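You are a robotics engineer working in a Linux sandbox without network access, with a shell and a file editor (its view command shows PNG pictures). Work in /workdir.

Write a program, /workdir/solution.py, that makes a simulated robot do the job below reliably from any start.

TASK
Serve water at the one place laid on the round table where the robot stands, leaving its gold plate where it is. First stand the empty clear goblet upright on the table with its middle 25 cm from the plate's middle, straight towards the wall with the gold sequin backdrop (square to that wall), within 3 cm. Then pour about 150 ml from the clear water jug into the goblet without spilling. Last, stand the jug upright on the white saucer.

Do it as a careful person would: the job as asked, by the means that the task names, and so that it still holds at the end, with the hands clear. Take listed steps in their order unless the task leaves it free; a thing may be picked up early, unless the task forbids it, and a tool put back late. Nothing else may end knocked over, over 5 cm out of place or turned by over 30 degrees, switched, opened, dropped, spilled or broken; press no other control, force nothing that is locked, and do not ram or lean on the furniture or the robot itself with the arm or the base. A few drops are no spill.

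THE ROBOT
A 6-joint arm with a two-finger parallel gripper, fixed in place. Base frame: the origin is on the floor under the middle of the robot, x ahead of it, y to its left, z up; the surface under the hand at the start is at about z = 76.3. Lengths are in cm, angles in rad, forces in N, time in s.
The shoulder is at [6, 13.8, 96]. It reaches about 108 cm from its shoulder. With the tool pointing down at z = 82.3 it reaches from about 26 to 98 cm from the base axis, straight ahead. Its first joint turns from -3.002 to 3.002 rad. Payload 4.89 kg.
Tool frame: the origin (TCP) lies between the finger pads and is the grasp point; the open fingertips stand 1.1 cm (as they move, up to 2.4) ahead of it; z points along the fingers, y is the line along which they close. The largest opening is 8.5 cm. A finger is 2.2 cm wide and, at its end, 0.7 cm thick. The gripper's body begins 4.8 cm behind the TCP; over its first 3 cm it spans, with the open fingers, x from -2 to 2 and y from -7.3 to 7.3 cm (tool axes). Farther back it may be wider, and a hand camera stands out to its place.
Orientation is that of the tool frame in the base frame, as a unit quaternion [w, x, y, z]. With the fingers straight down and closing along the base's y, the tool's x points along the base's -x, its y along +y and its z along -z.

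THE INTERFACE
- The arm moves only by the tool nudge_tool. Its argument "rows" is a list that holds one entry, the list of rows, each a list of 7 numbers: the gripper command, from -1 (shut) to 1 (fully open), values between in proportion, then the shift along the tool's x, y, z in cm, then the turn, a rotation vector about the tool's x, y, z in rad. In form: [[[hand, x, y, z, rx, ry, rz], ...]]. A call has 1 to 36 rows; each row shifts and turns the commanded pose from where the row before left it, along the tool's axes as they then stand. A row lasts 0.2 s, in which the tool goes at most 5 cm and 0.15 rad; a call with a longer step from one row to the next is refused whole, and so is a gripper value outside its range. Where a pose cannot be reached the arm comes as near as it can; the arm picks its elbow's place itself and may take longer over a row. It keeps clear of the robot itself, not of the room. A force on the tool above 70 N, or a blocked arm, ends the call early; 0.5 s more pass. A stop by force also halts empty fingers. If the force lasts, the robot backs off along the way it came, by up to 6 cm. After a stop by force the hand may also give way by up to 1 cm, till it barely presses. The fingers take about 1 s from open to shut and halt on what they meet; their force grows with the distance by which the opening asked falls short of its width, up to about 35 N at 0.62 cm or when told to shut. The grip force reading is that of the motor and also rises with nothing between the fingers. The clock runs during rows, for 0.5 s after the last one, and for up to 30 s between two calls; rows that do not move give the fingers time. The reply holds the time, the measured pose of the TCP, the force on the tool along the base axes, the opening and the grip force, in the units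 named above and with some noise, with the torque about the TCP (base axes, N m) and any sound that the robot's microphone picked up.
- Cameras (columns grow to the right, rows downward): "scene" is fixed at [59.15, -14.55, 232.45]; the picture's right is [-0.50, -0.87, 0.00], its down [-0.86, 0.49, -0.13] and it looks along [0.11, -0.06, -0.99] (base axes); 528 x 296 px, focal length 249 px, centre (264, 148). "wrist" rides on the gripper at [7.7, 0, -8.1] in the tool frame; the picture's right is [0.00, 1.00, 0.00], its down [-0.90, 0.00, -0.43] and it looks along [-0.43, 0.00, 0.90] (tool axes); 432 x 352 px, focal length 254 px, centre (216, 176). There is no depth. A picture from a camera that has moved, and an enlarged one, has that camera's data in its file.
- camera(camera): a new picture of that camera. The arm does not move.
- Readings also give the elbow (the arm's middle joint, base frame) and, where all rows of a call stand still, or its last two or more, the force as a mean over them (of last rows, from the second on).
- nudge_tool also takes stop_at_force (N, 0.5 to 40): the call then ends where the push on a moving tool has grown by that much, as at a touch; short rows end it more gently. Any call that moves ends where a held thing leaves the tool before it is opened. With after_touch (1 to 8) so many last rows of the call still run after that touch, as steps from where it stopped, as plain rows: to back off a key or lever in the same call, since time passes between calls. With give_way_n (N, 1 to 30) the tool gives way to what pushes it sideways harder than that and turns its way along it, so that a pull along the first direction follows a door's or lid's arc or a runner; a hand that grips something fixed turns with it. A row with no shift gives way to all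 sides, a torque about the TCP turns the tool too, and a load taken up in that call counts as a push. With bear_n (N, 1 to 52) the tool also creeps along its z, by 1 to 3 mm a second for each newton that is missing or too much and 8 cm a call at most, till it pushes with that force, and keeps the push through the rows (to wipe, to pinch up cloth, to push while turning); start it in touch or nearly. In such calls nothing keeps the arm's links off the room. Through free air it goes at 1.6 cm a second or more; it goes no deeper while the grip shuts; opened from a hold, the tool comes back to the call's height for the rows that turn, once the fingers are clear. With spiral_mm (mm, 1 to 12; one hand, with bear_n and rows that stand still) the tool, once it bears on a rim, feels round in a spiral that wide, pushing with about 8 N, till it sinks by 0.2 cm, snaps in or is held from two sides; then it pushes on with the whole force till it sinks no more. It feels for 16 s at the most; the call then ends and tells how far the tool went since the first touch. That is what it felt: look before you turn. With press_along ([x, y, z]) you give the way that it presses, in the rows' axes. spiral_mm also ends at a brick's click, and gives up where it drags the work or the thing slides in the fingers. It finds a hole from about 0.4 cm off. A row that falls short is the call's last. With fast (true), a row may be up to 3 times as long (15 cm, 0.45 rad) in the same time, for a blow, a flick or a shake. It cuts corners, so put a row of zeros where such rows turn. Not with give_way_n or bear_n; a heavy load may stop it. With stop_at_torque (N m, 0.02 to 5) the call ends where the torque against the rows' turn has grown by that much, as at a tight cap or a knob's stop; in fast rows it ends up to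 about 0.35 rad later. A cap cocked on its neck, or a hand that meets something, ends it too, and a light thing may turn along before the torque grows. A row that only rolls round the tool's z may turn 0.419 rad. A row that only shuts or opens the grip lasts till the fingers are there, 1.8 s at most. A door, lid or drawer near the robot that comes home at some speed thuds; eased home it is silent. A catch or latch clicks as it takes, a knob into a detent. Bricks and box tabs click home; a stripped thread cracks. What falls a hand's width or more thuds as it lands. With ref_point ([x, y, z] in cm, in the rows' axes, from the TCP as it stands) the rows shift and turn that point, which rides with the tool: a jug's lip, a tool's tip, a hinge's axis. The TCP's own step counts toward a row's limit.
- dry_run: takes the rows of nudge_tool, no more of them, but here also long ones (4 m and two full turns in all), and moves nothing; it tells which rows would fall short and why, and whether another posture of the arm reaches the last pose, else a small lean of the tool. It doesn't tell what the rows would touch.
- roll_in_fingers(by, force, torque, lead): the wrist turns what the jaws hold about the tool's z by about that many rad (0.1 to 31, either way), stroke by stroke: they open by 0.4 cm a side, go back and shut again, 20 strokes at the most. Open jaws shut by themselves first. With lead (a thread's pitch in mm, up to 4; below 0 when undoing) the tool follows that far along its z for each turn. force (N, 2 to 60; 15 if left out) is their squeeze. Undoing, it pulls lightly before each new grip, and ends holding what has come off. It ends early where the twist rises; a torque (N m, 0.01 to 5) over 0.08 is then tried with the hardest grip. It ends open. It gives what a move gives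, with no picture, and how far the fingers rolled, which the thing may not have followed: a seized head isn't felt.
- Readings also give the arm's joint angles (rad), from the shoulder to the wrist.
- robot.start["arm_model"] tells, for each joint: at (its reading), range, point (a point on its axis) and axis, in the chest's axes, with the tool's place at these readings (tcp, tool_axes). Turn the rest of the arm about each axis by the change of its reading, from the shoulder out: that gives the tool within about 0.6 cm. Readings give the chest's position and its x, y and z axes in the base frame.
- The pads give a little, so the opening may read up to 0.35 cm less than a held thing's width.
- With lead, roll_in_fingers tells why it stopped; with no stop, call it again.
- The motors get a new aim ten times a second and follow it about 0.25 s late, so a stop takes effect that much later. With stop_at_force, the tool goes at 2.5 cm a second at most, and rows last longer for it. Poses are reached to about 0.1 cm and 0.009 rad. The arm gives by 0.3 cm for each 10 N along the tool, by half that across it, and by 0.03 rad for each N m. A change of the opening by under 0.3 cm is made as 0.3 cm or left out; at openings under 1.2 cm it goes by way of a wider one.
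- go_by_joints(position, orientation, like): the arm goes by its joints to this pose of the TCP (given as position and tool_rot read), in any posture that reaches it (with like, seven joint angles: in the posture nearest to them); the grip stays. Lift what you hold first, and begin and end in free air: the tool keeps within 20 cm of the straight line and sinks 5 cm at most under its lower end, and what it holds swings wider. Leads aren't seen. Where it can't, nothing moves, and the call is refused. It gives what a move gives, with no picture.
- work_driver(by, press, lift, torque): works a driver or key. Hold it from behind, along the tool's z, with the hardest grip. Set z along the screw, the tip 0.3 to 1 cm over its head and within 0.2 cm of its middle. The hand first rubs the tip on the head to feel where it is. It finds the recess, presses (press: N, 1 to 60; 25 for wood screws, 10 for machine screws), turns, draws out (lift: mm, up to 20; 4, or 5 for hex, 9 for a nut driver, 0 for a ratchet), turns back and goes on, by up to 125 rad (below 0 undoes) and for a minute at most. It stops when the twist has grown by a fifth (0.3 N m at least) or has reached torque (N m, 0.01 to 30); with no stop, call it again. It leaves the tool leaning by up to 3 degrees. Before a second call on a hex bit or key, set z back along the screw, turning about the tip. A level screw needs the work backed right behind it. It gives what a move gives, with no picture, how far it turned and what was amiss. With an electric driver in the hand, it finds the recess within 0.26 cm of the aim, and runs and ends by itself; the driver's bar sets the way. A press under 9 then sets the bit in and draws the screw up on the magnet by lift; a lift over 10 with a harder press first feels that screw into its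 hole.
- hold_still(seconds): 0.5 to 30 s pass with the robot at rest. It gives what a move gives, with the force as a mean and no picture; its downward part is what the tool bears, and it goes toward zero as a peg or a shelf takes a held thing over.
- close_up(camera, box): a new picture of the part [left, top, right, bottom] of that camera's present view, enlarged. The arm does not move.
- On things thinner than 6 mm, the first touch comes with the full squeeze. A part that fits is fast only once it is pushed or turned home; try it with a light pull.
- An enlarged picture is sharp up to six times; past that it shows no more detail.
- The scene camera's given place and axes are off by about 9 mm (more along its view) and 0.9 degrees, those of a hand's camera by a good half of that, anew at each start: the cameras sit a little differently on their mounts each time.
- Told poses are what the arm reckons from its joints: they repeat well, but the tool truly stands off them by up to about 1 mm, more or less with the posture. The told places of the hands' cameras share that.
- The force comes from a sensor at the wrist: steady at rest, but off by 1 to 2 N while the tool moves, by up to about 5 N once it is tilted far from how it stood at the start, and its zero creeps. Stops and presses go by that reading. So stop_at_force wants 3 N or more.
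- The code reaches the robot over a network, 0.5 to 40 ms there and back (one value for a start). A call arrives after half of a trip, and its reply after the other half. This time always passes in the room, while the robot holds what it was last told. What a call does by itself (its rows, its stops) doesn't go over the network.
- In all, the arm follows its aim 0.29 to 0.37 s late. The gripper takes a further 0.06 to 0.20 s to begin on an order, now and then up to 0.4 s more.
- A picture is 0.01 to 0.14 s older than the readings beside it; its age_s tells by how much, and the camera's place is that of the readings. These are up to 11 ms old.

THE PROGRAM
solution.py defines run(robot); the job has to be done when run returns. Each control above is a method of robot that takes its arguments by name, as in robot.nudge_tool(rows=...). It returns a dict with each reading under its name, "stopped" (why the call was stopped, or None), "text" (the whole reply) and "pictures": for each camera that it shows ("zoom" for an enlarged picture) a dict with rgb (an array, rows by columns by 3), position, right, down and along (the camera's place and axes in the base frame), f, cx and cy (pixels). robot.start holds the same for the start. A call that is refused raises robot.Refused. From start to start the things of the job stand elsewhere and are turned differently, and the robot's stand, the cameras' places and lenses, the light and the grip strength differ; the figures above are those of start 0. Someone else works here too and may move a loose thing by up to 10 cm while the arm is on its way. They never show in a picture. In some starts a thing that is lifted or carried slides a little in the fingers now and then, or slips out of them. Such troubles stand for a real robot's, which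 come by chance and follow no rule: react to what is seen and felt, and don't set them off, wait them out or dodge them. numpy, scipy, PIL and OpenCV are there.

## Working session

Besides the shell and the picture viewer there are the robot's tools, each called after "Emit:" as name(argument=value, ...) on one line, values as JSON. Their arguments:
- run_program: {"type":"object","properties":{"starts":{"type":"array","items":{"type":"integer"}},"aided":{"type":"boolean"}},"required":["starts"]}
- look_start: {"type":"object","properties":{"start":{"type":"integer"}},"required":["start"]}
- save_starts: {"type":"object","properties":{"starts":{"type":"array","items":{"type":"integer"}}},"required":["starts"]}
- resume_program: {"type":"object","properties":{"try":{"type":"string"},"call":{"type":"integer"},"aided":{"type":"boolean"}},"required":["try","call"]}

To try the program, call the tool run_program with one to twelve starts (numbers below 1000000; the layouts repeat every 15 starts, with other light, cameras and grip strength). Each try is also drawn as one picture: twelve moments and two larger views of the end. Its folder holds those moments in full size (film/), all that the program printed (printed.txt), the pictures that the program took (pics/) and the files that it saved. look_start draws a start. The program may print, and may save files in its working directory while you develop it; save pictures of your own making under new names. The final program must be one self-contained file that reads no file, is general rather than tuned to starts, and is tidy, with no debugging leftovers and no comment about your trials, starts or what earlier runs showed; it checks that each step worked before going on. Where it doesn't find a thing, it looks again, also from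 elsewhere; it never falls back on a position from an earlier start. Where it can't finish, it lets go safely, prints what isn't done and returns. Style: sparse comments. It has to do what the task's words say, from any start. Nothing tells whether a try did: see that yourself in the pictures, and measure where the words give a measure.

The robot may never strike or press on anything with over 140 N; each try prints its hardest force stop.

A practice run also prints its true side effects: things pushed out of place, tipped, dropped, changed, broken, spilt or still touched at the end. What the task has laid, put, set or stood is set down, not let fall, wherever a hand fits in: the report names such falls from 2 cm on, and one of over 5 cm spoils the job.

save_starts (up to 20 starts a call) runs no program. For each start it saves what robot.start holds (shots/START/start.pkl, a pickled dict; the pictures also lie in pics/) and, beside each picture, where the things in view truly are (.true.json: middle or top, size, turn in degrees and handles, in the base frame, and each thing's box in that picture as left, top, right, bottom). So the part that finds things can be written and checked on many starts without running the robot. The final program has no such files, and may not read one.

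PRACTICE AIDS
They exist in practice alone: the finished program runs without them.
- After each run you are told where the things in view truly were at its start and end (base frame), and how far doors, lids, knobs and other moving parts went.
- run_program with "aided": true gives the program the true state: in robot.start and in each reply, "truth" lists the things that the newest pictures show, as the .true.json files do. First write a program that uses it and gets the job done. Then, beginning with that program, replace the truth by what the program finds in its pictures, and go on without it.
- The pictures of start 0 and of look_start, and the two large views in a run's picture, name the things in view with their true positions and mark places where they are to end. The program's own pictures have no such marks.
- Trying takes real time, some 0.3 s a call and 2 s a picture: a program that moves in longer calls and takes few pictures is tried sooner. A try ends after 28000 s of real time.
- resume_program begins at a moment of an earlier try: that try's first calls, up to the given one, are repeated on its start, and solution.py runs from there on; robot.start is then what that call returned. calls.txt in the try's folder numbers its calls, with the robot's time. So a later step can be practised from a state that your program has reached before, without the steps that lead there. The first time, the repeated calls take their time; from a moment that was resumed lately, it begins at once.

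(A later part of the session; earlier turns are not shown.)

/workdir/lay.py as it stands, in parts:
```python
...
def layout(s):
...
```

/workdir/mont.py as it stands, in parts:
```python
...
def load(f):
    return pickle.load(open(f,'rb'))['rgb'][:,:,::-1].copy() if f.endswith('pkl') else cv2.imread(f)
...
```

```bash
cd /workdir && cat src/dev.py src/e6.py lay.py mont.py rect.py; nproc; free -g
```

```text
import pickle
np.set_printoptions(precision=2,suppress=True,linewidth=200)
NPIC=[0]
def dump(P,name,**kw):
    pickle.dump(dict(P,**kw),open(f'v{NPIC[0]:03d}_{name}.pkl','wb'));NPIC[0]+=1
def truth(d,name,key='centre'):
    for t in d.get('truth') or []:
        if t['name']==name and key in t: return t
def dproj(P,X):
    D=np.asarray(X,float)-P['position'];z=D@P['along']
    return np.stack([P['cx']+P['f']*(D@P['right'])/z,P['cy']+P['f']*(D@P['down'])/z],-1)
SC={}
def dzoom(a,name,X,half,cam='scene'):
    if cam=='wrist' or cam not in SC: SC[cam]=a.robot.camera(camera=cam)['pictures'][cam]
    P=SC[cam]
    u,v=dproj(P,X);h=half*P['f']/((X-P['position'])@P['along']);H,W=P['rgb'].shape[:2]
    h=min(h,H/2);w=h*W/H;u=np.clip(u,w,W-w);v=np.clip(v,h,H-h)
    d=a.robot.close_up(camera=cam,box=[float(x) for x in(u-w,v-h,u+w,v+h)])
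    dump(d['pictures']['zoom'],name,tool=a.pose,truth=d.get('truth'));return d
def dpic(a,name,cam='wrist'):
    d=a.robot.camera(camera=cam);dump(d['pictures'][cam],name,tool=a.pose,truth=d.get('truth'));return d
SKIP=('time','position','tool_rot','wrist_force','ft_torque','gripper_width','gripper_force','stopped','text','pictures','joint angles','elbow','chest position','chest axes','truth','arm_model','mean force',"joints allow a turn about the tool's z of")
def show(a,tag=''):
    d=a.reply
    print(tag,'t',d['time'],'p',a.pose[0],'err',a.pose[0]-a.aim[0],np.degrees(rotvec(a.pose[1]@a.aim[1].T)),'F',d.get('mean force',d['wrist_force']),'T',d['ft_torque'],'w',a.width,d['gripper_force'],d['stopped'] or '',{k:v for k,v in d.items() if k not in SKIP} or '')
def tshow(d,name):
    t=truth(d,name);print('   TRUE',name,t and {k:t[k] for k in t if k not in('name','size')});return t
def true_things(a):
    d=a.robot.camera(camera='scene')
    T=truth(d,'front round table','top');wall=np.radians(T['yaw']+90);r=wall+np.pi/2
    j=truth(d,'water jug');y=np.radians(j['yaw'])
    th=dict(saucer=np.array(truth(d,'saucer','top')['top'][:2]),goblet=np.array(truth(d,'goblet')['centre'][:2]),
      jug=np.array([*(j['centre'][:2]-2.2*heading(y)),y]),stand=np.array([*(T['top'][:2]+rz(r)[:2,:2]@[-1.3,1.8]),r+np.radians(128)]))
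    d=dzoom(a,'plate',over(T['top'][:2]+rz(r)[:2,:2]@[-13,56]),25)
    P=d['pictures']['zoom'];m=(cv2.cvtColor(P['rgb'],cv2.COLOR_RGB2HSV)[...,1]>90).astype(np.uint8)
    m=cv2.morphologyEx(m,cv2.MORPH_OPEN,np.ones((9,9)))
    (u,v),_,_=cv2.fitEllipse(cv2.convexHull(max(cv2.findContours(m,0,1)[0],key=cv2.contourArea)))
    r=P['along']+(u-P['cx'])/P['f']*P['right']+(v-P['cy'])/P['f']*P['down']
    th['plate']=(P['position']+r*(78-P['position'][2])/r[2])[:2]
    return th,wall
def run(robot):
    a=Arm(robot);th,wall=true_things(a);print(th)
    def stem(place,h=0):
        R=pointing(bearing(place-SHOULDER[:2]),.45);return over(place,STEM_GRIP+h)-.9*R[:,2],R
    g=stem(th['goblet']);goal=th['plate']+25*heading(wall)
    a.travel(joints_for(backed_off(g,9),-1),th);show(a,'pre');dpic(a,'pre')
    a.opening=5;a.line(g,1.5);a.rest();show(a,'at');a.grip(0);a.rest();show(a,'shut');dpic(a,'shut')
    a.shift(1.5*UP,.5);a.rest();show(a,'lift');tshow(dzoom(a,'g',a.pose[0],15),'goblet')
    a.line(stem(goal,1.5),1.5);a.rest();show(a,'there');dpic(a,'there')
    a.line(stem(goal,0),.3);a.rest();show(a,'down');a.grip(5);a.line(backed_off(a.aim,9));show(a,'back');tshow(dzoom(a,'g',a.pose[0],15),'goblet')
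    th['goblet']=goal
    h,yaw=plan_pouring(th);grip=h.grip;P=compose(standing(th['jug']),grip);print(h.side,h.pitch,h.flip);tool=h.tool
    a.opening=4;a.travel(joints_for(backed_off(P,9),h.flip),th);show(a,'pre');dpic(a,'pre')
    a.line(P,1.2);a.rest();show(a,'at');a.grip(0);a.rest();show(a,'shut');dpic(a,'shut')
    a.shift(5*UP,.6);a.rest();show(a,'lift');dpic(a,'lift');tshow(dzoom(a,'j',a.pose[0],20),'water jug')
    s0=h.state(a.aim);way=h.way(s0,pouring_state(goal,yaw,.8),without(th,'jug'))
    a.trace([a.aim]+[tool(s) for u,v in zip(way,way[1:]) for s in between(u,v,h.STEP)],2)
    a.rest();show(a,'over');tshow(dzoom(a,'j',over(goal,17),18),'water jug');dpic(a,'w')
    print('CALLMARK')
    t0=.8
    for t in np.radians([55,60,62,64,66,67,68,69,70,71,72,73,74,75,76,77,78]):
        a.trace([a.aim]+[tool(pouring_state(goal,yaw,x)) for x in np.linspace(t0,t,6)[1:]],.6);t0=t;show(a,'  mv')
        a.rest(1);show(a,f'  tilt');a.rest(1);show(a,f'tilt {np.degrees(t):.0f}')
        if round(np.degrees(t))%2==0:
            d=dzoom(a,'j',over(goal,17),14);tshow(d,'water jug');print('   pred',apply(compose(a.pose,inverse(grip)),np.array([2.2,0,10.5])),np.degrees(wrap(yaw)))
    dpic(a,'w')
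    a.trace([a.aim]+[tool(pouring_state(goal,yaw,x)) for x in np.linspace(t0,.8,16)[1:]],1);a.rest();show(a,'back');tshow(dzoom(a,'j',over(goal,12),12),'goblet')
import json,numpy as np
PL={0:(40.8,-9.4),1:(42.4,-9),2:(22.5,-45.8),3:(28.4,-47.6),4:(27.5,-50.8),5:(22.5,-45.8),6:(22.5,-45.8),7:(28,-46),8:(43.5,-8.7),9:(36,-47.5),10:(34.5,-43),11:(17.5,-50.8),12:(44.8,-12.9),13:(43.5,-8.7),14:(36,-43)}
def layout(s):
    seen={}
    for c in('scene','wrist'):
        for t in json.load(open(f'/workdir/shots/{s}/pics/000_{c}.true.json'))['things']: seen[t['name']+('T' if 'top' in t else '')]=t
    T=seen['front round tableT'];wall=np.radians(T['yaw']+90);r=wall+np.pi/2
    M=np.array([[np.cos(r),-np.sin(r)],[np.sin(r),np.cos(r)]])
    j=seen['water jug'];y=np.radians(j['yaw'])
    th=dict(plate=np.array(PL[s%15]),saucer=np.array(seen['saucerT']['top'][:2]),goblet=np.array(seen['goblet']['centre'][:2]),
      jug=np.array([j['centre'][0]-2.2*np.cos(y),j['centre'][1]-2.2*np.sin(y),y]),stand=np.array([*(T['top'][:2]+M@[-1.3,1.8]),r+np.radians(128)]))
    return th,wall
import sys,glob,pickle,cv2,numpy as np,os
def load(f):
    return pickle.load(open(f,'rb'))['rgb'][:,:,::-1].copy() if f.endswith('pkl') else cv2.imread(f)
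def montage(ims,n,out,scale=1,labels=None):
    h=max(i.shape[0] for i in ims);w=max(i.shape[1] for i in ims)
    M=np.zeros((h*((len(ims)+n-1)//n),w*n,3),np.uint8)
    for k,i in enumerate(ims):
        i=np.ascontiguousarray(i)
        if labels: cv2.putText(i,labels[k],(3,13),0,.45,(0,0,255),1)
        M[k//n*h:k//n*h+i.shape[0],k%n*w:k%n*w+i.shape[1]]=i
    if scale!=1: M=cv2.resize(M,None,fx=scale,fy=scale,interpolation=cv2.INTER_CUBIC if scale>1 else cv2.INTER_AREA)
    cv2.imwrite(out,M)
if __name__=='__main__':
    fs=sys.argv[3:]
    montage([load(f) for f in fs],int(sys.argv[1]),'pics/m.png',float(sys.argv[2]),[f.replace('runs/','').replace('pics/','')[:-4] for f in fs])
import sys;sys.path.insert(0,'src')
from base import *
from mont import montage
def rect(P,O,U,V,ur,vr,s=32):
    u=np.arange(ur[0],ur[1],1/s);v=np.arange(vr[1],vr[0],-1/s)
    X=np.array(O)+u[None,:,None]*np.array(U)+v[:,None,None]*np.array(V)
    m=proj(P,X).astype(np.float32)
    im=cv2.remap(P['rgb'][:,:,::-1].copy(),m[...,0],m[...,1],cv2.INTER_CUBIC)
    g=1 if s>15 else 10
    for k in range(int(np.ceil(ur[0]/g)),int(ur[1]/g)+1):
        for l in range(int(np.ceil(vr[0]/g)),int(vr[1]/g)+1):
            cv2.circle(im,(int((k*g-ur[0])*s),int((vr[1]-l*g)*s)),2 if (k%5==0 and l%5==0) else 1,(0,0,255) if (k%5==0 or l%5==0) else (0,200,0),-1)
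        cv2.putText(im,str(k*g),(int((k*g-ur[0])*s)-6,im.shape[0]-3),0,.35,(0,255,255))
    for l in range(int(np.ceil(vr[0]/g)),int(vr[1]/g)+1): cv2.putText(im,str(l*g),(0,int((vr[1]-l*g)*s)+4),0,.35,(0,255,255))
    return im
def L(run,i):
    import glob
    return pickle.load(open(glob.glob(f'runs/{run:03d}_*/v{i:03d}*.pkl')[0],'rb'))
if __name__=='__main__':
    ims=[rect(L(5,4),[60,-60.4,76.3],[0,-1,0],[0,0,1],(-11,11),(-1,23)),rect(L(5,0),[60,-60.4,97.3],[0,-1,0],[1,0,0],(-11,11),(-12,12))]
    P=L(5,10);d=unit((np.array([43,-72,0])-P['position'])*[1,1,0])
    ims.append(rect(P,[43,-72,76.3],np.cross(d,UP),UP,(-6,6),(-1,17),42))
    montage(ims,3,'pics/m.png')
2
               total        used        free      shared  buff/cache   available
Mem:               3           0           3           0           0           3
Swap:              0           0           0
```

```bash
cd /workdir && python3 mont.py 4 0.95 $(for i in 0 1 2 3 4 5 6 7 8 9 10 11 12 13 14 15 16 17 18 19; do echo shots/$i/pics/000_scene.png; done) && cp pics/m.png pics/scenes.png && python3 mont.py 5 0.9 $(for i in 0 1 2 3 4 5 6 7 8 9 10 11 12 13 14 15 16 17 18 19; do echo shots/$i/pics/000_wrist.png; done) && cp pics/m.png pics/wrists.png; python3 -c "
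from lay import *
import pickle
np.set_printoptions(precision=1,suppress=True,linewidth=200)
for s in range(20):
    th,w=layout(s);d=pickle.load(open(f'shots/{s}/start.pkl','rb'));P=d['pictures']['scene']
    print(s,{k:v for k,v in th.items()},round(np.degrees(w)),'cam',P['position'],P['along']*10,round(P['f']),'tcp',d['position'], round(d['pictures']['wrist']['f']))
"; cat shots/0/pics/000_scene.true.json | head -c 5000
```

```text
0 {'plate': array([40.8, -9.4]), 'saucer': array([54.9, 13.9]), 'goblet': array([ 74.3, -20.5]), 'jug': array([76.5,  1.3, -0.8]), 'stand': array([ 89.7, -42. ,   3. ])} -45 cam [ 59.1 -14.6 232.4] [ 1.1 -0.6 -9.9] 249 tcp [54.09, 13.21, 114.91] 254
1 {'plate': array([42.4, -9. ]), 'saucer': array([58. , 12.7]), 'goblet': array([ 77.8, -17. ]), 'jug': array([79.5, 13.9,  0.7]), 'stand': array([ 93.3, -38.5,   3. ])} -45 cam [ 62.5 -32.  231.5] [  0.9   0.  -10. ] 329 tcp [58.53, -13.9, 114.87] 254
2 {'plate': array([ 22.5, -45.8]), 'saucer': array([ 60.1, -34.1]), 'goblet': array([ 43., -72.]), 'jug': array([ 53.6, -52. ,   3.1]), 'stand': array([ 38.7, -98.2,   8.5])} 270 cam [ 72.8 -50.  226.5] [-2.5 -1.  -9.6] 283 tcp [17.5, -44.08, 121.44] 254
3 {'plate': array([ 28.4, -47.6]), 'saucer': array([ 64. , -40.7]), 'goblet': array([ 48., -77.]), 'jug': array([ 66.1, -57.7,  -3. ]), 'stand': array([  43.7, -103.2,    8.5])} 270 cam [110.9   1.3 190.1] [-5.  -3.7 -7.8] 370 tcp [56.2, -6.83, 120.97] 254
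4 {'plate': array([ 27.5, -50.8]), 'saucer': array([ 55.8, -39.9]), 'goblet': array([ 48., -77.]), 'jug': array([ 73.9, -56.4,   0.1]), 'stand': array([  43.7, -103.2,    8.5])} 270 cam [110.6 -36.9 205. ] [-4.3 -1.2 -8.9] 350 tcp [49.94, -22.49, 123.4] 254
5 {'plate': array([ 22.5, -45.8]), 'saucer': array([ 50.5, -34.1]), 'goblet': array([ 43., -72.]), 'jug': array([ 69.2, -51.5,   1.8]), 'stand': array([ 38.7, -98.2,   8.5])} 270 cam [113.3 -51.9 209.3] [-4.6  0.2 -8.9] 363 tcp [45.68, -12.83, 121.69] 254
6 {'plate': array([ 22.5, -45.8]), 'saucer': array([ 50.4, -31.5]), 'goblet': array([ 43., -72.]), 'jug': array([ 67.3, -47.9,   0.1]), 'stand': array([ 38.7, -98.2,   8.5])} 270 cam [ 78.2 -71.5 229.8] [-2.4  0.4 -9.7] 352 tcp [9.36, -46.5, 118.71] 254
7 {'plate': array([ 28, -46]), 'saucer': array([ 72.1, -46. ]), 'goblet': array([ 43., -77.]), 'jug': array([ 49.5, -51.8,  -0.4]), 'stand': array([  38.7, -103.2,    8.5])} 270 cam [ 31.9 -58.1 227.8] [ 0.4 -1.5 -9.9] 324 tcp [-1.7, -55.98, 114.79] 254
8 {'plate': array([43.5, -8.7]), 'saucer': array([67.5, 21.6]), 'goblet': array([ 77.8, -17. ]), 'jug': array([80. ,  4.9, -0.8]), 'stand': array([ 93.3, -38.5,   3. ])} -45 cam [ 52.2  56.7 196.9] [ 1.  -5.  -8.6] 397 tcp [52.23, -23.77, 117.42] 254
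9 {'plate': array([ 36. , -47.5]), 'saucer': array([ 66.6, -42.4]), 'goblet': array([ 48., -77.]), 'jug': array([ 65. , -63.2,  -1.6]), 'stand': array([  43.7, -103.2,    8.5])} 270 cam [159.1 -79.3 178.8] [-7.5  0.8 -6.6] 392 tcp [53.63, -7.79, 123.42] 254
10 {'plate': array([ 34.5, -43. ]), 'saucer': array([ 63.4, -36.4]), 'goblet': array([ 43., -72.]), 'jug': array([ 60. , -58.2,  -1.6]), 'stand': array([ 38.7, -98.2,   8.5])} 270 cam [102.2 -21.6 199.9] [-4.2 -2.1 -8.9] 367 tcp [45.63, -32.48, 115.46] 254
11 {'plate': array([ 17.5, -50.8]), 'saucer': array([ 44.7, -45.9]), 'goblet': array([ 38., -77.]), 'jug': array([ 60.1, -57.5,   1.6]), 'stand': array([  33.7, -103.2,    8.5])} 270 cam [ 79.1  -5.9 201.3] [-3.3 -4.7 -8.2] 329 tcp [55.39, -14.54, 115.39] 254
12 {'plate': array([ 44.8, -12.9]), 'saucer': array([55.6, 14.5]), 'goblet': array([ 77.8, -17. ]), 'jug': array([78.4, 19. , -0.6]), 'stand': array([ 93.3, -38.5,   3. ])} -45 cam [ 95.7  -6.8 232.4] [-1.3 -1.  -9.9] 362 tcp [52.18, 20.66, 115.13] 254
13 {'plate': array([43.5, -8.7]), 'saucer': array([62.7, 19.4]), 'goblet': array([ 77.8, -17. ]), 'jug': array([80. ,  4.8, -0.8]), 'stand': array([ 93.3, -38.5,   3. ])} -45 cam [ 79.5  -7.2 232.4] [ -0.1  -0.9 -10. ] 222 tcp [43.17, 16.36, 118.72] 254
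14 {'plate': array([ 36, -43]), 'saucer': array([ 65.6, -36.9]), 'goblet': array([ 48., -72.]), 'jug': array([ 65. , -58.2,  -1.6]), 'stand': array([ 43.7, -98.2,   8.5])} 270 cam [ 95.   -4.1 195.5] [-3.5 -4.1 -8.4] 383 tcp [60.4, -15.44, 114.9] 254
15 {'plate': array([40.8, -9.4]), 'saucer': array([54.9, 13.9]), 'goblet': array([ 74.3, -20.5]), 'jug': array([76.5,  1.3, -0.8]), 'stand': array([ 89.7, -42. ,   3. ])} -45 cam [ 83.1  -6.9 232.9] [-1.6 -1.8 -9.7] 242 tcp [50.58, 13.24, 118.78] 254
16 {'plate': array([42.4, -9. ]), 'saucer': array([58. , 12.7]), 'goblet': array([ 77.8, -17. ]), 'jug': array([79.5, 13.9,  0.7]), 'stand': array([ 93.3, -38.5,   3. ])} -45 cam [ 55.3  49.  204.5] [ 0.6 -4.2 -9.1] 407 tcp [39.08, -27.05, 115.4] 254
17 {'plate': array([ 22.5, -45.8]), 'saucer': array([ 60.1, -34.1]), 'goblet': array([ 43., -72.]), 'jug': array([ 53.6, -52. ,   3.1]), 'stand': array([ 38.7, -98.2,   8.5])} 270 cam [155.9 -90.9 168.9] [-7.9  1.3 -5.9] 400 tcp [45.93, -11.69, 122.25] 254
18 {'plate': array([ 28.4, -47.6]), 'saucer': array([ 64. , -40.7]), 'goblet': array([ 48., -77.]), 'jug': array([ 66.1, -57.7,  -3. ]), 'stand': array([  43.7, -103.2,    8.5])} 270 cam [131.2 -47.6 193.6] [-5.7 -0.7 -8.2] 354 tcp [31.61, -32.35, 116.38] 254
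19 {'plate': array([ 27.5, -50.8]), 'saucer': array([ 55.8, -39.9]), 'goblet': array([ 48., -77.]), 'jug': array([ 73.9, -56.4,   0.1]), 'stand': array([  43.7, -103.2,    8.5])} 270 cam [ 89.8  -8.1 197.4] [-3.7 -4.3 -8.2] 311 tcp [11.67, -44.58, 112.18] 254
{"time_s": 0.0, "things": [{"name": "goblet", "centre": [74.3, -20.5, 83.7], "size": [7.9, 7.9, 14.8], "yaw": -135.0, "tilt": 0, "foot_top_z": [76.3, 91.1], "box": [252, 146, 266, 161]}, {"name": "front round table", "top": [91.9, -42.4, 76.3], "size": [104.0, 104.0], "yaw": -135.0}, {"name": "water jug", "centre": [78.1, -0.3, 86.8], "size": [17.5, 11.9, 21.0], "yaw": -45.0, "tilt": 0, "foot_top_z": [76.3, 97.3], "handles": [[83.8, -6.0, 89.6]], "box": [212, 150, 236, 180]}, {"name": "saucer", "top": [54.9, 13.9, 76.9], "size": [7.0, 7.0], "yaw": 41.0}, {"name": "saucer", "centre": [54.9, 13.9, 77.3], "size": [15.0, 14.8, 2.0], "yaw": 41.0, "tilt": 0, "foot_top_z": [76.3, 78.3], "box": [213, 199, 238, 225]}]}
```

View /workdir/pics/scenes.png

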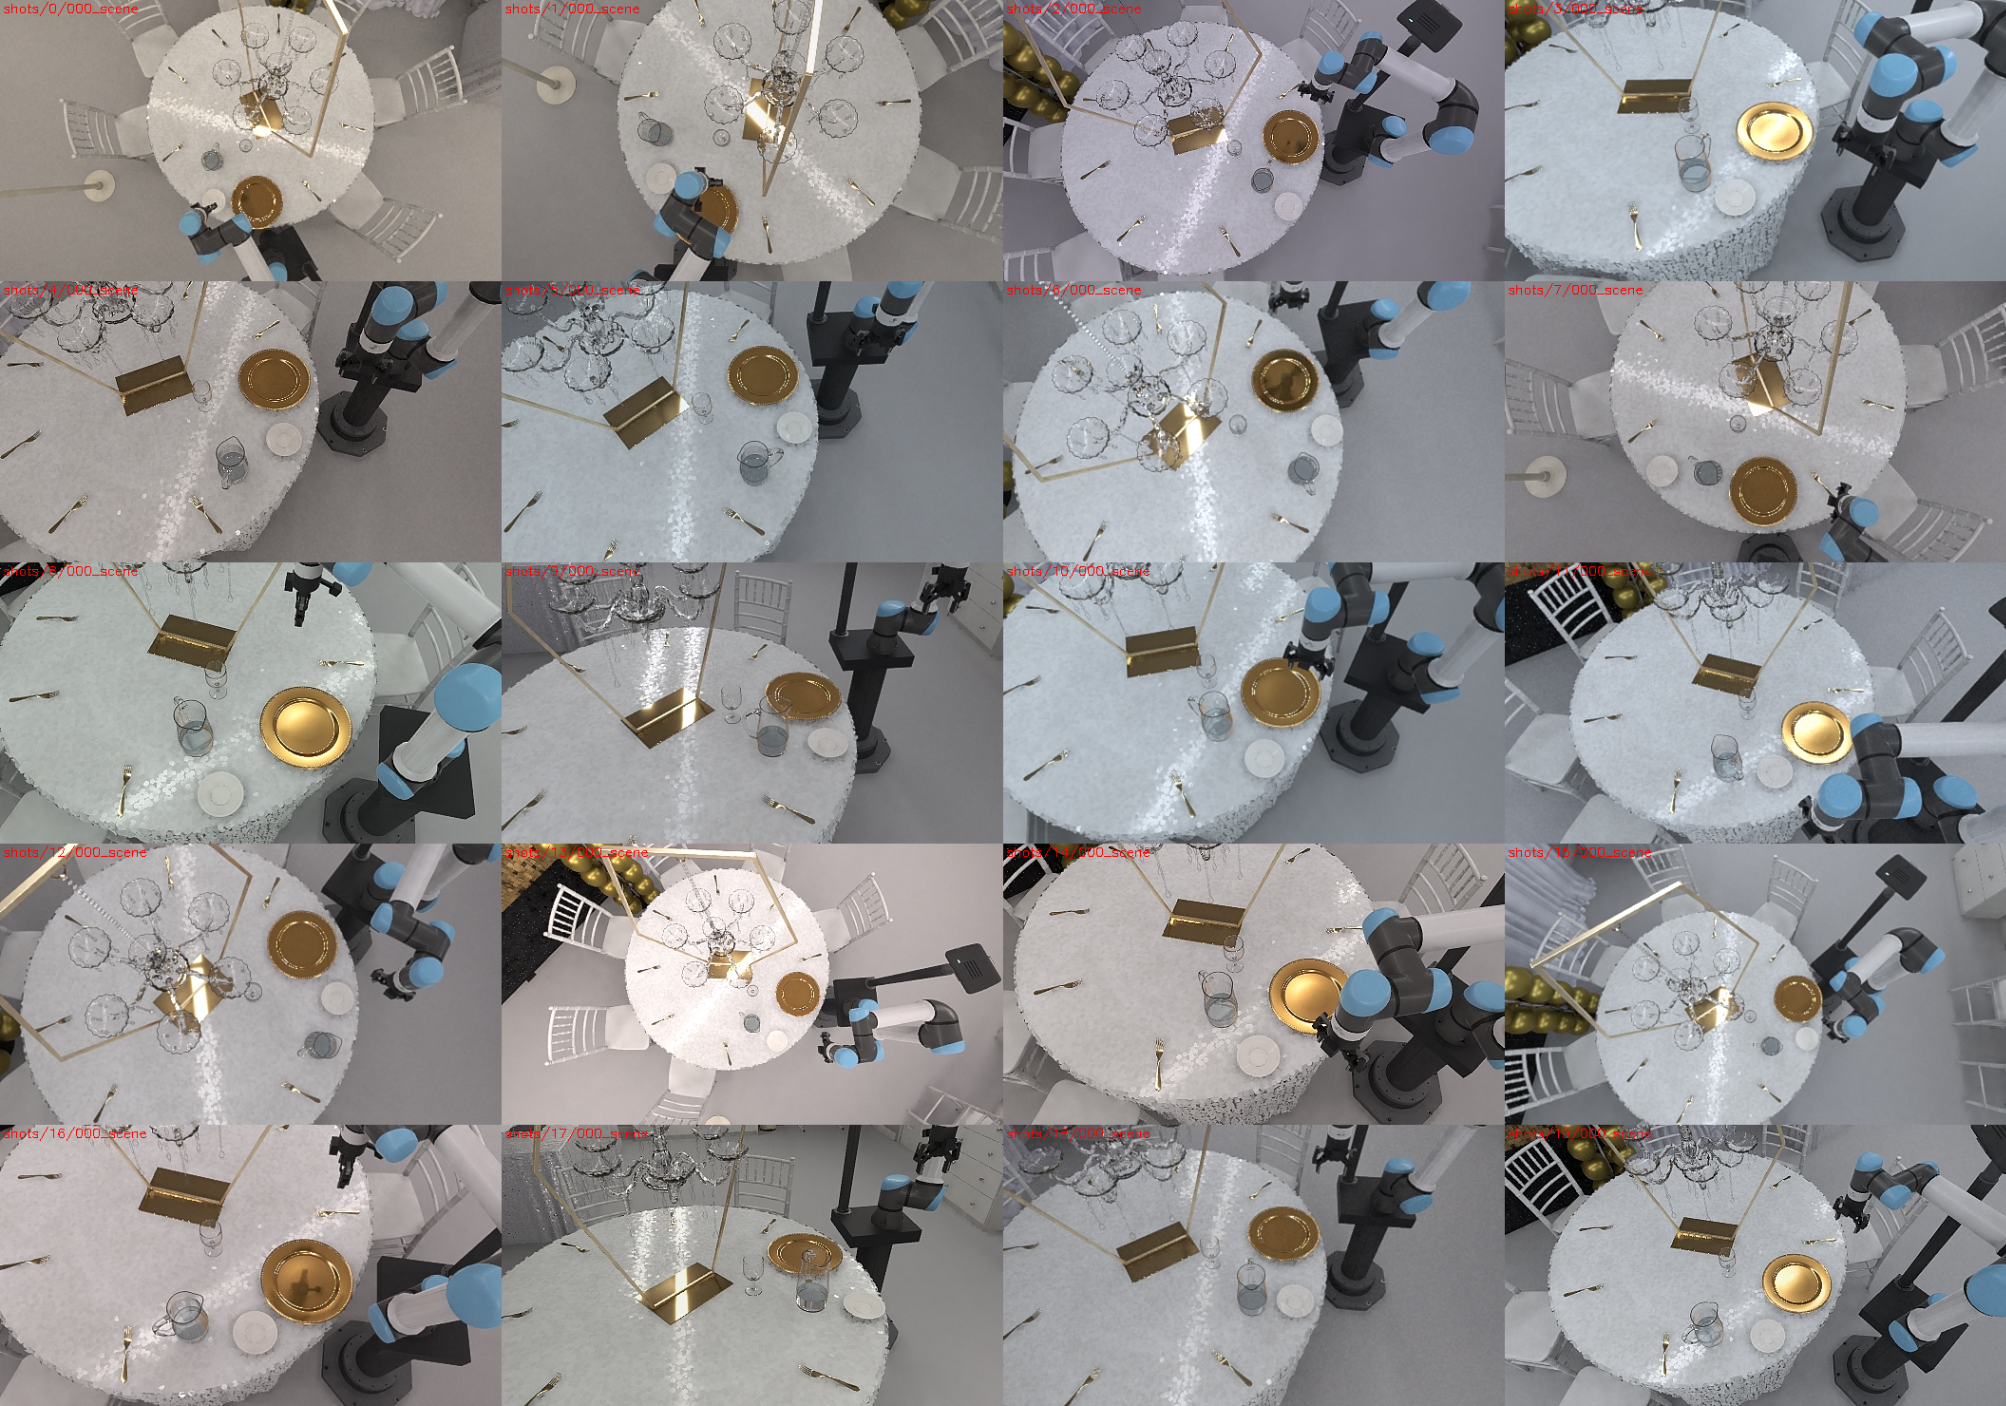

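View /workdir/pics/wrists.png

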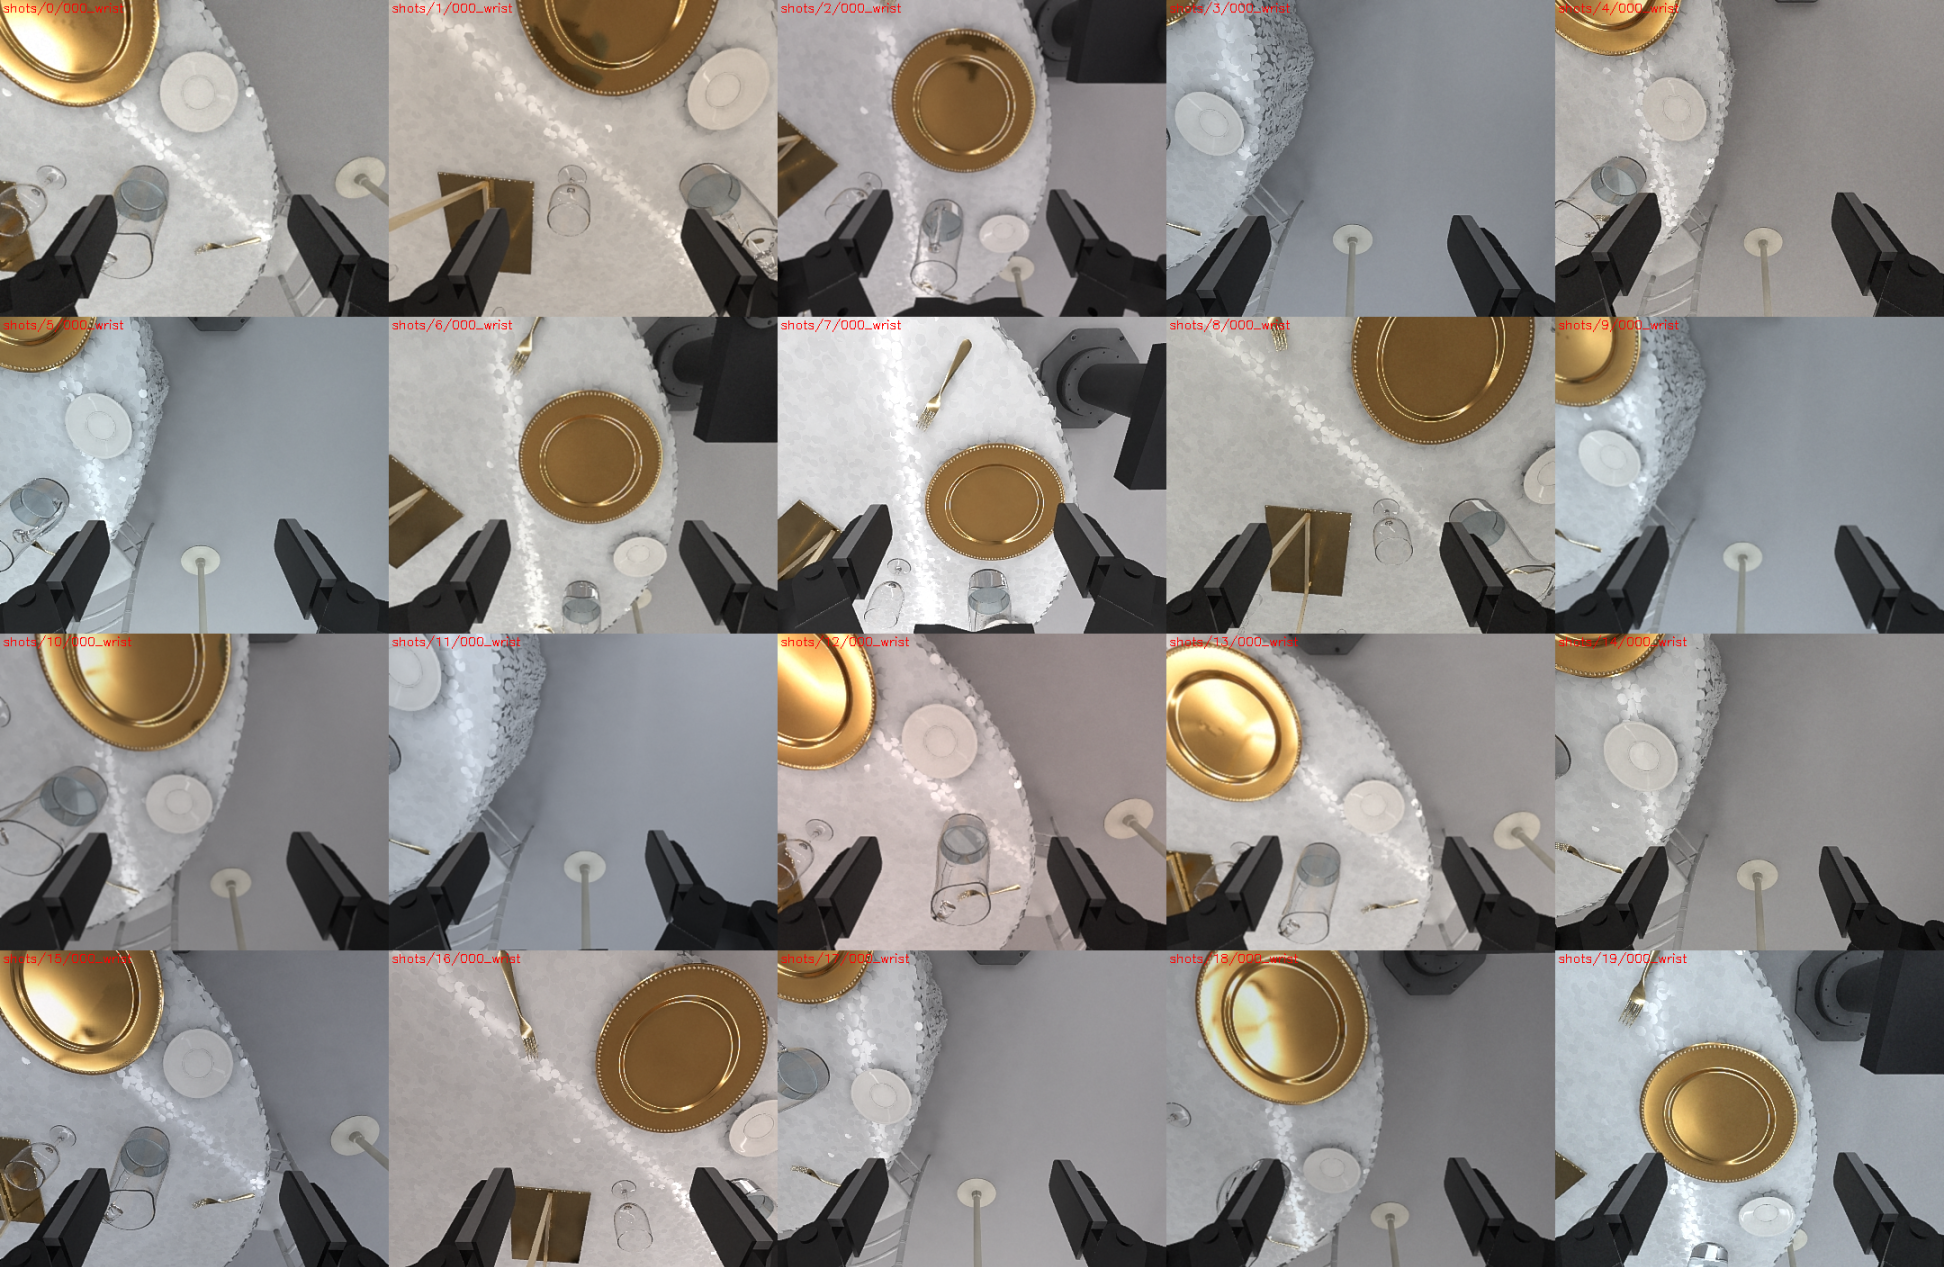

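```bash
cd /workdir && cat runs/012_start5/printed.txt | cut -c1-230
```

```text
{'saucer': array([ 50.5, -34.1]), 'goblet': array([ 43., -72.]), 'jug': array([ 69.23, -51.53,   1.82]), 'stand': array([ 38.7 , -98.2 ,   8.52]), 'plate': array([ 21.31, -42.86])}
pre t 11.3 p [ 38.95 -64.05  84.11] err [0.02 0.02 0.  ] [-0.11 -0.01  0.2 ] F [-2.46, 0.39, -1.48] T [-0.15, -0.27, 0.21] w 8.53 0.1  
at t 14.8 p [ 42.65 -71.31  80.2 ] err [ 0.02 -0.03  0.01] [-0.11 -0.01  0.2 ] F [-1.43, 1.0, -1.91] T [-0.22, -0.23, 0.08] w 5.05 0.0  
shut t 17.9 p [ 42.65 -71.31  80.21] err [ 0.02 -0.03  0.02] [-0.11 -0.01  0.2 ] F [-1.48, 0.82, -1.91] T [-0.22, -0.22, 0.08] w 1.05 30.8  
lift t 20.9 p [ 42.64 -71.35  81.72] err [ 0.01 -0.07  0.03] [-0.11 -0.01  0.2 ] F [-2.21, 0.11, -3.3] T [-0.08, -0.23, 0.19] w 1.05 30.7  
   TRUE goblet {'centre': [42.9, -72.1, 85.2], 'yaw': -180.0, 'tilt': 0, 'foot_top_z': [77.7, 92.6]}
there t 26.0 p [ 21.23 -67.1   81.7 ] err [ 0.1  -0.03  0.01] [-0.05 -0.31 -0.06] F [-2.03, 0.22, -3.19] T [-0.1, -0.2, 0.21] w 0.99 30.5  
down t 29.4 p [ 21.23 -67.05  80.23] err [0.1  0.02 0.04] [-0.06 -0.23  0.07] F [-2.09, -1.21, -1.58] T [-0.08, -0.11, 0.27] w 0.99 31.3  
back t 33.3 p [ 19.42 -59.21  84.1 ] err [ 0.07 -0.05 -0.01] [-0.08 -0.09 -0.01] F [-2.1, -0.8, -1.7] T [-0.07, -0.24, 0.24] w 4.99 0.0  
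   TRUE goblet {'centre': [21.3, -67.9, 83.7], 'yaw': 166.0, 'tilt': 0, 'foot_top_z': [76.3, 91.1]}
1 0.8 1
pre t 46.6 p [ 72.73 -38.25  93.69] err [ 0.07 -0.03  0.01] [-0.07 -0.17  0.05] F [-0.62, -1.57, -0.52] T [0.1, -0.02, -0.14] w 4.0 0.2  
at t 50.3 p [ 67.14 -41.85  87.6 ] err [ 0.05 -0.08  0.03] [-0.07 -0.17  0.05] F [-0.51, -1.56, -0.92] T [0.12, 0.07, -0.16] w 4.0 0.1  
shut t 53.2 p [ 67.18 -41.89  87.63] err [ 0.09 -0.12  0.06] [-0.56 -0.35  0.02] F [-0.35, -4.68, 1.07] T [-0.17, -0.15, -0.29] w 1.49 30.7  
lift t 57.2 p [ 67.2  -41.77  92.54] err [ 0.11  0.   -0.03] [-0.07 -0.07  0.03] F [-0.77, -1.72, -14.07] T [1.24, 0.37, -0.15] w 1.61 31.0  
   TRUE water jug {'centre': [69.5, -48.9, 91.2], 'yaw': 110.0, 'tilt': 3, 'foot_top_z': [80.2, 102.3], 'handles': [[66.7, -41.6, 94.6]]}
over t 66.0 p [  7.86 -54.35 100.38] err [ 0.09  0.04 -0.04] [ 0.07 -0.1  -0.02] F [-0.03, -1.64, -13.73] T [0.45, 0.39, -0.21] w 1.49 31.1  
   TRUE water jug {'centre': [11.0, -57.4, 94.3], 'yaw': 141.0, 'tilt': 47, 'foot_top_z': [80.5, 108.1], 'handles': [[8.3, -55.4, 102.1]]}
CALLMARK
  mv t 69.0 p [  8.63 -55.11 102.27] err [ 0.12 -0.   -0.04] [-0.41 -0.1  -0.14] F [0.0, -1.9, -14.0] T [0.3, 0.26, -0.26] w 1.49 30.6  
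  tilt t 70.5 p [  8.65 -55.15 102.28] err [ 0.14 -0.04 -0.03] [-0.03 -0.2  -0.1 ] F [0.01, -1.64, -13.73] T [0.26, 0.24, -0.17] w 1.49 30.3  
tilt 55 t 72.0 p [  8.65 -55.15 102.28] err [ 0.14 -0.04 -0.03] [-0.03 -0.2  -0.1 ] F [-0.06, -1.56, -13.7] T [0.31, 0.25, -0.25] w 1.49 31.1  
  mv t 74.1 p [  9.08 -55.66 103.28] err [ 0.03 -0.03  0.02] [-0.26 -0.17 -0.13] F [-0.1, -1.9, -13.3] T [0.22, 0.12, -0.25] w 1.49 31.1  
  tilt t 75.6 p [  9.08 -55.66 103.29] err [ 0.03 -0.03  0.03] [-0.26 -0.17 -0.13] F [-0.02, -1.81, -13.46] T [0.21, 0.12, -0.24] w 1.49 30.8  
tilt 60 t 77.2 p [  9.08 -55.66 103.29] err [ 0.03 -0.03  0.03] [-0.26 -0.17 -0.13] F [-0.01, -1.8, -13.44] T [0.22, 0.15, -0.25] w 1.49 30.6  
   TRUE water jug {'centre': [11.1, -57.6, 96.3], 'yaw': 143.0, 'tilt': 61, 'foot_top_z': [83.3, 109.4], 'handles': [[9.8, -57.0, 104.7]]}
   pred [ 11.22 -58.14  96.17] 135.99438419840482
  mv t 78.7 p [  9.34 -55.91 103.87] err [ 0.04 -0.05  0.06] [-0.14 -0.15 -0.22] F [-0.5, -2.4, -13.5] T [0.2, 0.1, -0.32] w 1.49 30.8  
  tilt t 80.2 p [  9.34 -55.9  103.86] err [ 0.04 -0.04  0.05] [-0.14 -0.15 -0.22] F [-0.52, -2.24, -13.7] T [0.19, 0.13, -0.29] w 1.49 30.6  
tilt 62 t 81.8 p [  9.34 -55.9  103.86] err [ 0.04 -0.04  0.05] [-0.14 -0.15 -0.22] F [-0.51, -2.21, -13.72] T [0.2, 0.1, -0.28] w 1.49 30.7  
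   TRUE water jug {'centre': [11.2, -57.7, 96.8], 'yaw': 143.0, 'tilt': 63, 'foot_top_z': [83.9, 109.7], 'handles': [[10.1, -57.3, 105.2]]}
   pred [ 11.3  -58.19  96.63] 135.99438419840482
  mv t 83.3 p [  9.62 -56.13 104.38] err [ 0.07 -0.02  0.01] [-0.46 -0.17 -0.06] F [-0.2, -2.0, -13.4] T [0.18, 0.06, -0.28] w 1.49 31.0  
  tilt t 84.8 p [  9.64 -56.17 104.4 ] err [ 0.09 -0.06  0.03] [-0.21 -0.01 -0.22] F [-0.15, -2.22, -13.44] T [0.21, 0.09, -0.34] w 1.49 30.9  
tilt 64 t 86.3 p [  9.64 -56.17 104.4 ] err [ 0.09 -0.06  0.03] [-0.21 -0.01 -0.22] F [-0.13, -2.26, -13.59] T [0.19, 0.09, -0.31] w 1.49 30.9  
   TRUE water jug {'centre': [11.3, -57.8, 97.2], 'yaw': 143.0, 'tilt': 65, 'foot_top_z': [84.6, 109.9], 'handles': [[10.4, -57.6, 105.7]]}
   pred [ 11.4  -58.3   97.07] 135.99438419840482
  mv t 87.8 p [  9.94 -56.41 104.91] err [ 0.12 -0.04 -0.  ] [-0.15 -0.2  -0.15] F [-0.4, -1.3, -13.6] T [0.11, 0.04, -0.18] w 1.49 30.9  
  tilt t 89.4 p [  9.95 -56.41 104.92] err [ 0.13 -0.04  0.01] [-0.2  -0.11 -0.12] F [-0.39, -1.36, -13.53] T [0.11, 0.03, -0.19] w 1.49 31.1  
tilt 66 t 90.9 p [  9.95 -56.41 104.91] err [ 0.13 -0.04 -0.  ] [-0.2  -0.11 -0.12] F [-0.38, -1.35, -13.52] T [0.11, 0.03, -0.2] w 1.49 30.5  
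   TRUE water jug {'centre': [11.4, -57.9, 97.7], 'yaw': 144.0, 'tilt': 67, 'foot_top_z': [85.2, 110.2], 'handles': [[10.7, -57.8, 106.2]]}
   pred [ 11.54 -58.35  97.49] 135.99438419840482
  mv t 92.2 p [ 10.1  -56.5  105.19] err [0.14 0.01 0.01] [-0.22 -0.18 -0.17] F [-0.3, -2.1, -14.0] T [0.13, 0.12, -0.29] w 1.49 30.9  
  tilt t 93.8 p [ 10.1  -56.51 105.19] err [ 0.14 -0.    0.01] [-0.22 -0.18 -0.17] F [-0.17, -1.94, -13.91] T [0.12, 0.12, -0.28] w 1.49 30.8  
tilt 67 t 95.3 p [ 10.1  -56.51 105.19] err [ 0.14 -0.    0.01] [-0.22 -0.18 -0.17] F [-0.13, -1.92, -13.9] T [0.11, 0.14, -0.27] w 1.49 31.4  
  mv t 96.5 p [ 10.23 -56.68 105.5 ] err [ 0.12 -0.04  0.05] [-0.35 -0.36 -0.22] F [0.0, -1.6, -12.8] T [0.06, -0.06, -0.24] w 1.49 31.1  
  tilt t 98.1 p [ 10.22 -56.68 105.49] err [ 0.11 -0.04  0.04] [-0.35 -0.36 -0.22] F [-0.02, -1.59, -12.92] T [0.07, -0.01, -0.25] w 1.49 31.4  
tilt 68 t 99.6 p [ 10.22 -56.68 105.49] err [ 0.11 -0.04  0.04] [-0.35 -0.36 -0.22] F [0.01, -1.57, -12.97] T [0.08, -0.06, -0.25] w 1.49 31.5  
   TRUE water jug {'centre': [11.6, -58.0, 98.2], 'yaw': 145.0, 'tilt': 68, 'foot_top_z': [85.9, 110.5], 'handles': [[11.0, -58.1, 106.7]]}
   pred [ 11.65 -58.46  98.  ] 135.99438419840482
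  mv t 100.9 p [ 10.4  -56.87 105.75] err [ 0.15 -0.08  0.04] [ 0.03  0.01 -0.21] F [-0.1, -2.5, -13.0] T [0.13, -0.05, -0.32] w 1.49 30.9  
  tilt t 102.5 p [ 10.39 -56.87 105.75] err [ 0.14 -0.08  0.04] [ 0.03  0.01 -0.21] F [0.01, -2.22, -13.16] T [0.11, -0.01, -0.32] w 1.49 30.7  
tilt 69 t 104.0 p [ 10.39 -56.87 105.75] err [ 0.14 -0.08  0.04] [ 0.03  0.01 -0.21] F [0.02, -2.27, -13.17] T [0.13, -0.04, -0.33] w 1.49 31.4  
  mv t 105.3 p [ 10.59 -56.96 106.02] err [ 0.19 -0.03  0.06] [-0.13 -0.22 -0.32] F [-0.4, -1.9, -13.4] T [0.07, -0.03, -0.27] w 1.49 31.1  
  tilt t 106.8 p [ 10.58 -56.95 106.02] err [ 0.18 -0.02  0.06] [-0.13 -0.25 -0.13] F [-0.51, -1.95, -13.62] T [0.06, -0.03, -0.25] w 1.49 30.6  
tilt 70 t 108.3 p [ 10.58 -56.95 106.02] err [ 0.18 -0.02  0.06] [-0.13 -0.25 -0.13] F [-0.54, -1.93, -13.65] T [0.06, 0.01, -0.25] w 1.49 30.6  
   TRUE water jug {'centre': [11.7, -58.1, 98.7], 'yaw': 146.0, 'tilt': 70, 'foot_top_z': [86.6, 110.7], 'handles': [[11.4, -58.4, 107.2]]}
   pred [ 11.81 -58.52  98.44] 135.99438419840482
  mv t 109.7 p [ 10.66 -57.14 106.26] err [ 0.11 -0.06  0.04] [-0.18  0.11 -0.23] F [-0.1, -2.0, -13.7] T [0.05, 0.02, -0.31] w 1.49 31.5  
  tilt t 111.2 p [ 10.66 -57.14 106.27] err [ 0.11 -0.06  0.05] [-0.18  0.11 -0.23] F [-0.34, -1.94, -13.71] T [0.02, 0.02, -0.27] w 1.49 31.3  
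tilt 71 t 112.7 p [ 10.66 -57.14 106.27] err [ 0.11 -0.06  0.05] [-0.18  0.11 -0.23] F [-0.38, -1.95, -13.61] T [0.03, -0.03, -0.29] w 1.49 30.6  
  mv t 114.0 p [ 10.83 -57.3  106.52] err [ 0.12 -0.07  0.05] [-0.42 -0.25 -0.2 ] F [-0.4, -2.0, -13.1] T [0.07, -0.05, -0.27] w 1.49 30.6  
  tilt t 115.5 p [ 10.83 -57.29 106.53] err [ 0.12 -0.06  0.06] [-0.42 -0.25 -0.2 ] F [-0.41, -2.08, -13.0] T [0.07, -0.06, -0.28] w 1.49 30.9  
tilt 72 t 117.0 p [ 10.83 -57.29 106.53] err [ 0.12 -0.06  0.06] [-0.42 -0.25 -0.2 ] F [-0.39, -2.07, -12.91] T [0.06, -0.04, -0.28] w 1.49 30.9  
   TRUE water jug {'centre': [11.8, -58.3, 99.1], 'yaw': 146.0, 'tilt': 72, 'foot_top_z': [87.3, 111.0], 'handles': [[11.7, -58.8, 107.7]]}
   pred [ 11.87 -58.71  98.89] 135.99438419840482
  mv t 118.3 p [ 11.02 -57.39 106.81] err [ 0.15 -0.01  0.1 ] [-0.09 -0.07 -0.22] F [-0.3, -1.9, -12.6] T [0.04, -0.09, -0.26] w 1.49 30.4  
  tilt t 119.9 p [ 11.02 -57.39 106.82] err [ 0.15 -0.01  0.11] [-0.09 -0.07 -0.22] F [-0.21, -2.06, -12.64] T [0.04, -0.08, -0.28] w 1.49 31.0  
tilt 73 t 121.4 p [ 11.03 -57.39 106.82] err [ 0.16 -0.01  0.11] [-0.09 -0.07 -0.22] F [-0.2, -2.04, -12.53] T [0.06, -0.08, -0.28] w 1.49 30.7  
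  mv t 122.7 p [ 11.2  -57.59 107.03] err [ 0.17 -0.05  0.07] [-0.    0.02 -0.16] F [-0.5, -2.1, -11.9] T [0.01, -0.18, -0.28] w 1.49 31.1  
  tilt t 124.2 p [ 11.21 -57.58 107.03] err [ 0.18 -0.04  0.07] [-0.    0.02 -0.16] F [-0.36, -2.24, -11.78] T [0.02, -0.21, -0.3] w 1.49 30.3  
tilt 74 t 125.8 p [ 11.21 -57.58 107.03] err [ 0.18 -0.04  0.07] [-0.    0.02 -0.16] F [-0.35, -2.22, -11.71] T [0.03, -0.2, -0.31] w 1.49 31.1  
   TRUE water jug {'centre': [12.0, -58.3, 99.6], 'yaw': 148.0, 'tilt': 75, 'foot_top_z': [88.0, 111.1], 'handles': [[12.1, -59.1, 108.1]]}
   pred [ 12.02 -58.76  99.33] 135.99438419840482
  mv t 127.1 p [ 11.35 -57.79 107.34] err [ 0.15 -0.09  0.15] [ 0.11 -0.07 -0.3 ] F [-0.3, -2.2, -12.4] T [0.0, -0.09, -0.29] w 1.49 30.3  
  tilt t 128.6 p [ 11.35 -57.77 107.33] err [ 0.15 -0.07  0.14] [ 0.11 -0.07 -0.3 ] F [-0.48, -1.94, -12.26] T [0.0, -0.11, -0.27] w 1.49 30.5  
tilt 75 t 130.1 p [ 11.35 -57.77 107.33] err [ 0.15 -0.07  0.14] [ 0.11 -0.07 -0.3 ] F [-0.47, -1.94, -12.13] T [0.0, -0.08, -0.29] w 1.49 31.0  
  mv t 131.4 p [ 11.57 -57.95 107.55] err [ 0.2  -0.09  0.12] [-0.18 -0.09 -0.18] F [-0.7, -2.1, -11.8] T [0.01, -0.15, -0.31] w 1.49 30.8  
  tilt t 132.9 p [ 11.56 -57.95 107.56] err [ 0.19 -0.09  0.13] [-0.18 -0.09 -0.18] F [-0.56, -1.94, -11.76] T [0.0, -0.15, -0.29] w 1.49 30.9  
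tilt 76 t 134.5 p [ 11.56 -57.95 107.56] err [ 0.19 -0.09  0.13] [-0.18 -0.09 -0.18] F [-0.56, -1.95, -11.69] T [0.0, -0.15, -0.29] w 1.49 31.1  
   TRUE water jug {'centre': [12.1, -58.5, 100.1], 'yaw': 149.0, 'tilt': 76, 'foot_top_z': [88.8, 111.4], 'handles': [[12.5, -59.5, 108.6]]}
   pred [ 12.19 -58.97  99.82] 135.99438419840482
  mv t 135.8 p [ 11.71 -58.13 107.81] err [ 0.17 -0.1   0.15] [-0.04 -0.12 -0.26] F [-0.6, -1.4, -11.8] T [-0.06, -0.12, -0.21] w 1.49 30.7  
  tilt t 137.3 p [ 11.7  -58.12 107.81] err [ 0.16 -0.09  0.15] [-0.04 -0.12 -0.26] F [-0.44, -1.7, -11.64] T [-0.04, -0.13, -0.26] w 1.49 30.8  
tilt 77 t 138.9 p [ 11.7  -58.12 107.81] err [ 0.16 -0.09  0.15] [-0.04 -0.12 -0.26] F [-0.42, -1.67, -11.53] T [-0.04, -0.1, -0.25] w 1.49 30.9  
  mv t 140.1 p [ 11.95 -58.24 108.02] err [ 0.24 -0.04  0.14] [-0.09 -0.28 -0.18] F [0.2, -1.8, -10.9] T [-0.04, -0.18, -0.26] w 1.49 30.9  
  tilt t 141.7 p [ 11.94 -58.25 108.02] err [ 0.23 -0.05  0.14] [-0.09 -0.28 -0.18] F [0.19, -1.83, -10.71] T [-0.04, -0.19, -0.23] w 1.49 31.1  
tilt 78 t 143.2 p [ 11.94 -58.25 108.02] err [ 0.23 -0.05  0.14] [-0.09 -0.28 -0.18] F [0.21, -1.83, -10.6] T [-0.05, -0.18, -0.24] w 1.49 30.6  
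   TRUE water jug {'centre': [12.3, -58.6, 100.5], 'yaw': 152.0, 'tilt': 78, 'foot_top_z': [89.5, 111.6], 'handles': [[12.8, -59.8, 109.0]]}
   pred [ 12.4  -59.07 100.24] 135.99438419840482
back t 149.0 p [  8.01 -54.48 100.57] err [ 0.24 -0.09  0.15] [0.12 0.37 0.01] F [-0.44, -1.49, -11.0] T [0.43, 0.21, -0.16] w 1.49 30.6  
   TRUE goblet {'centre': [21.3, -67.9, 83.7], 'yaw': 166.0, 'tilt': 0, 'foot_top_z': [76.3, 91.1]}
```

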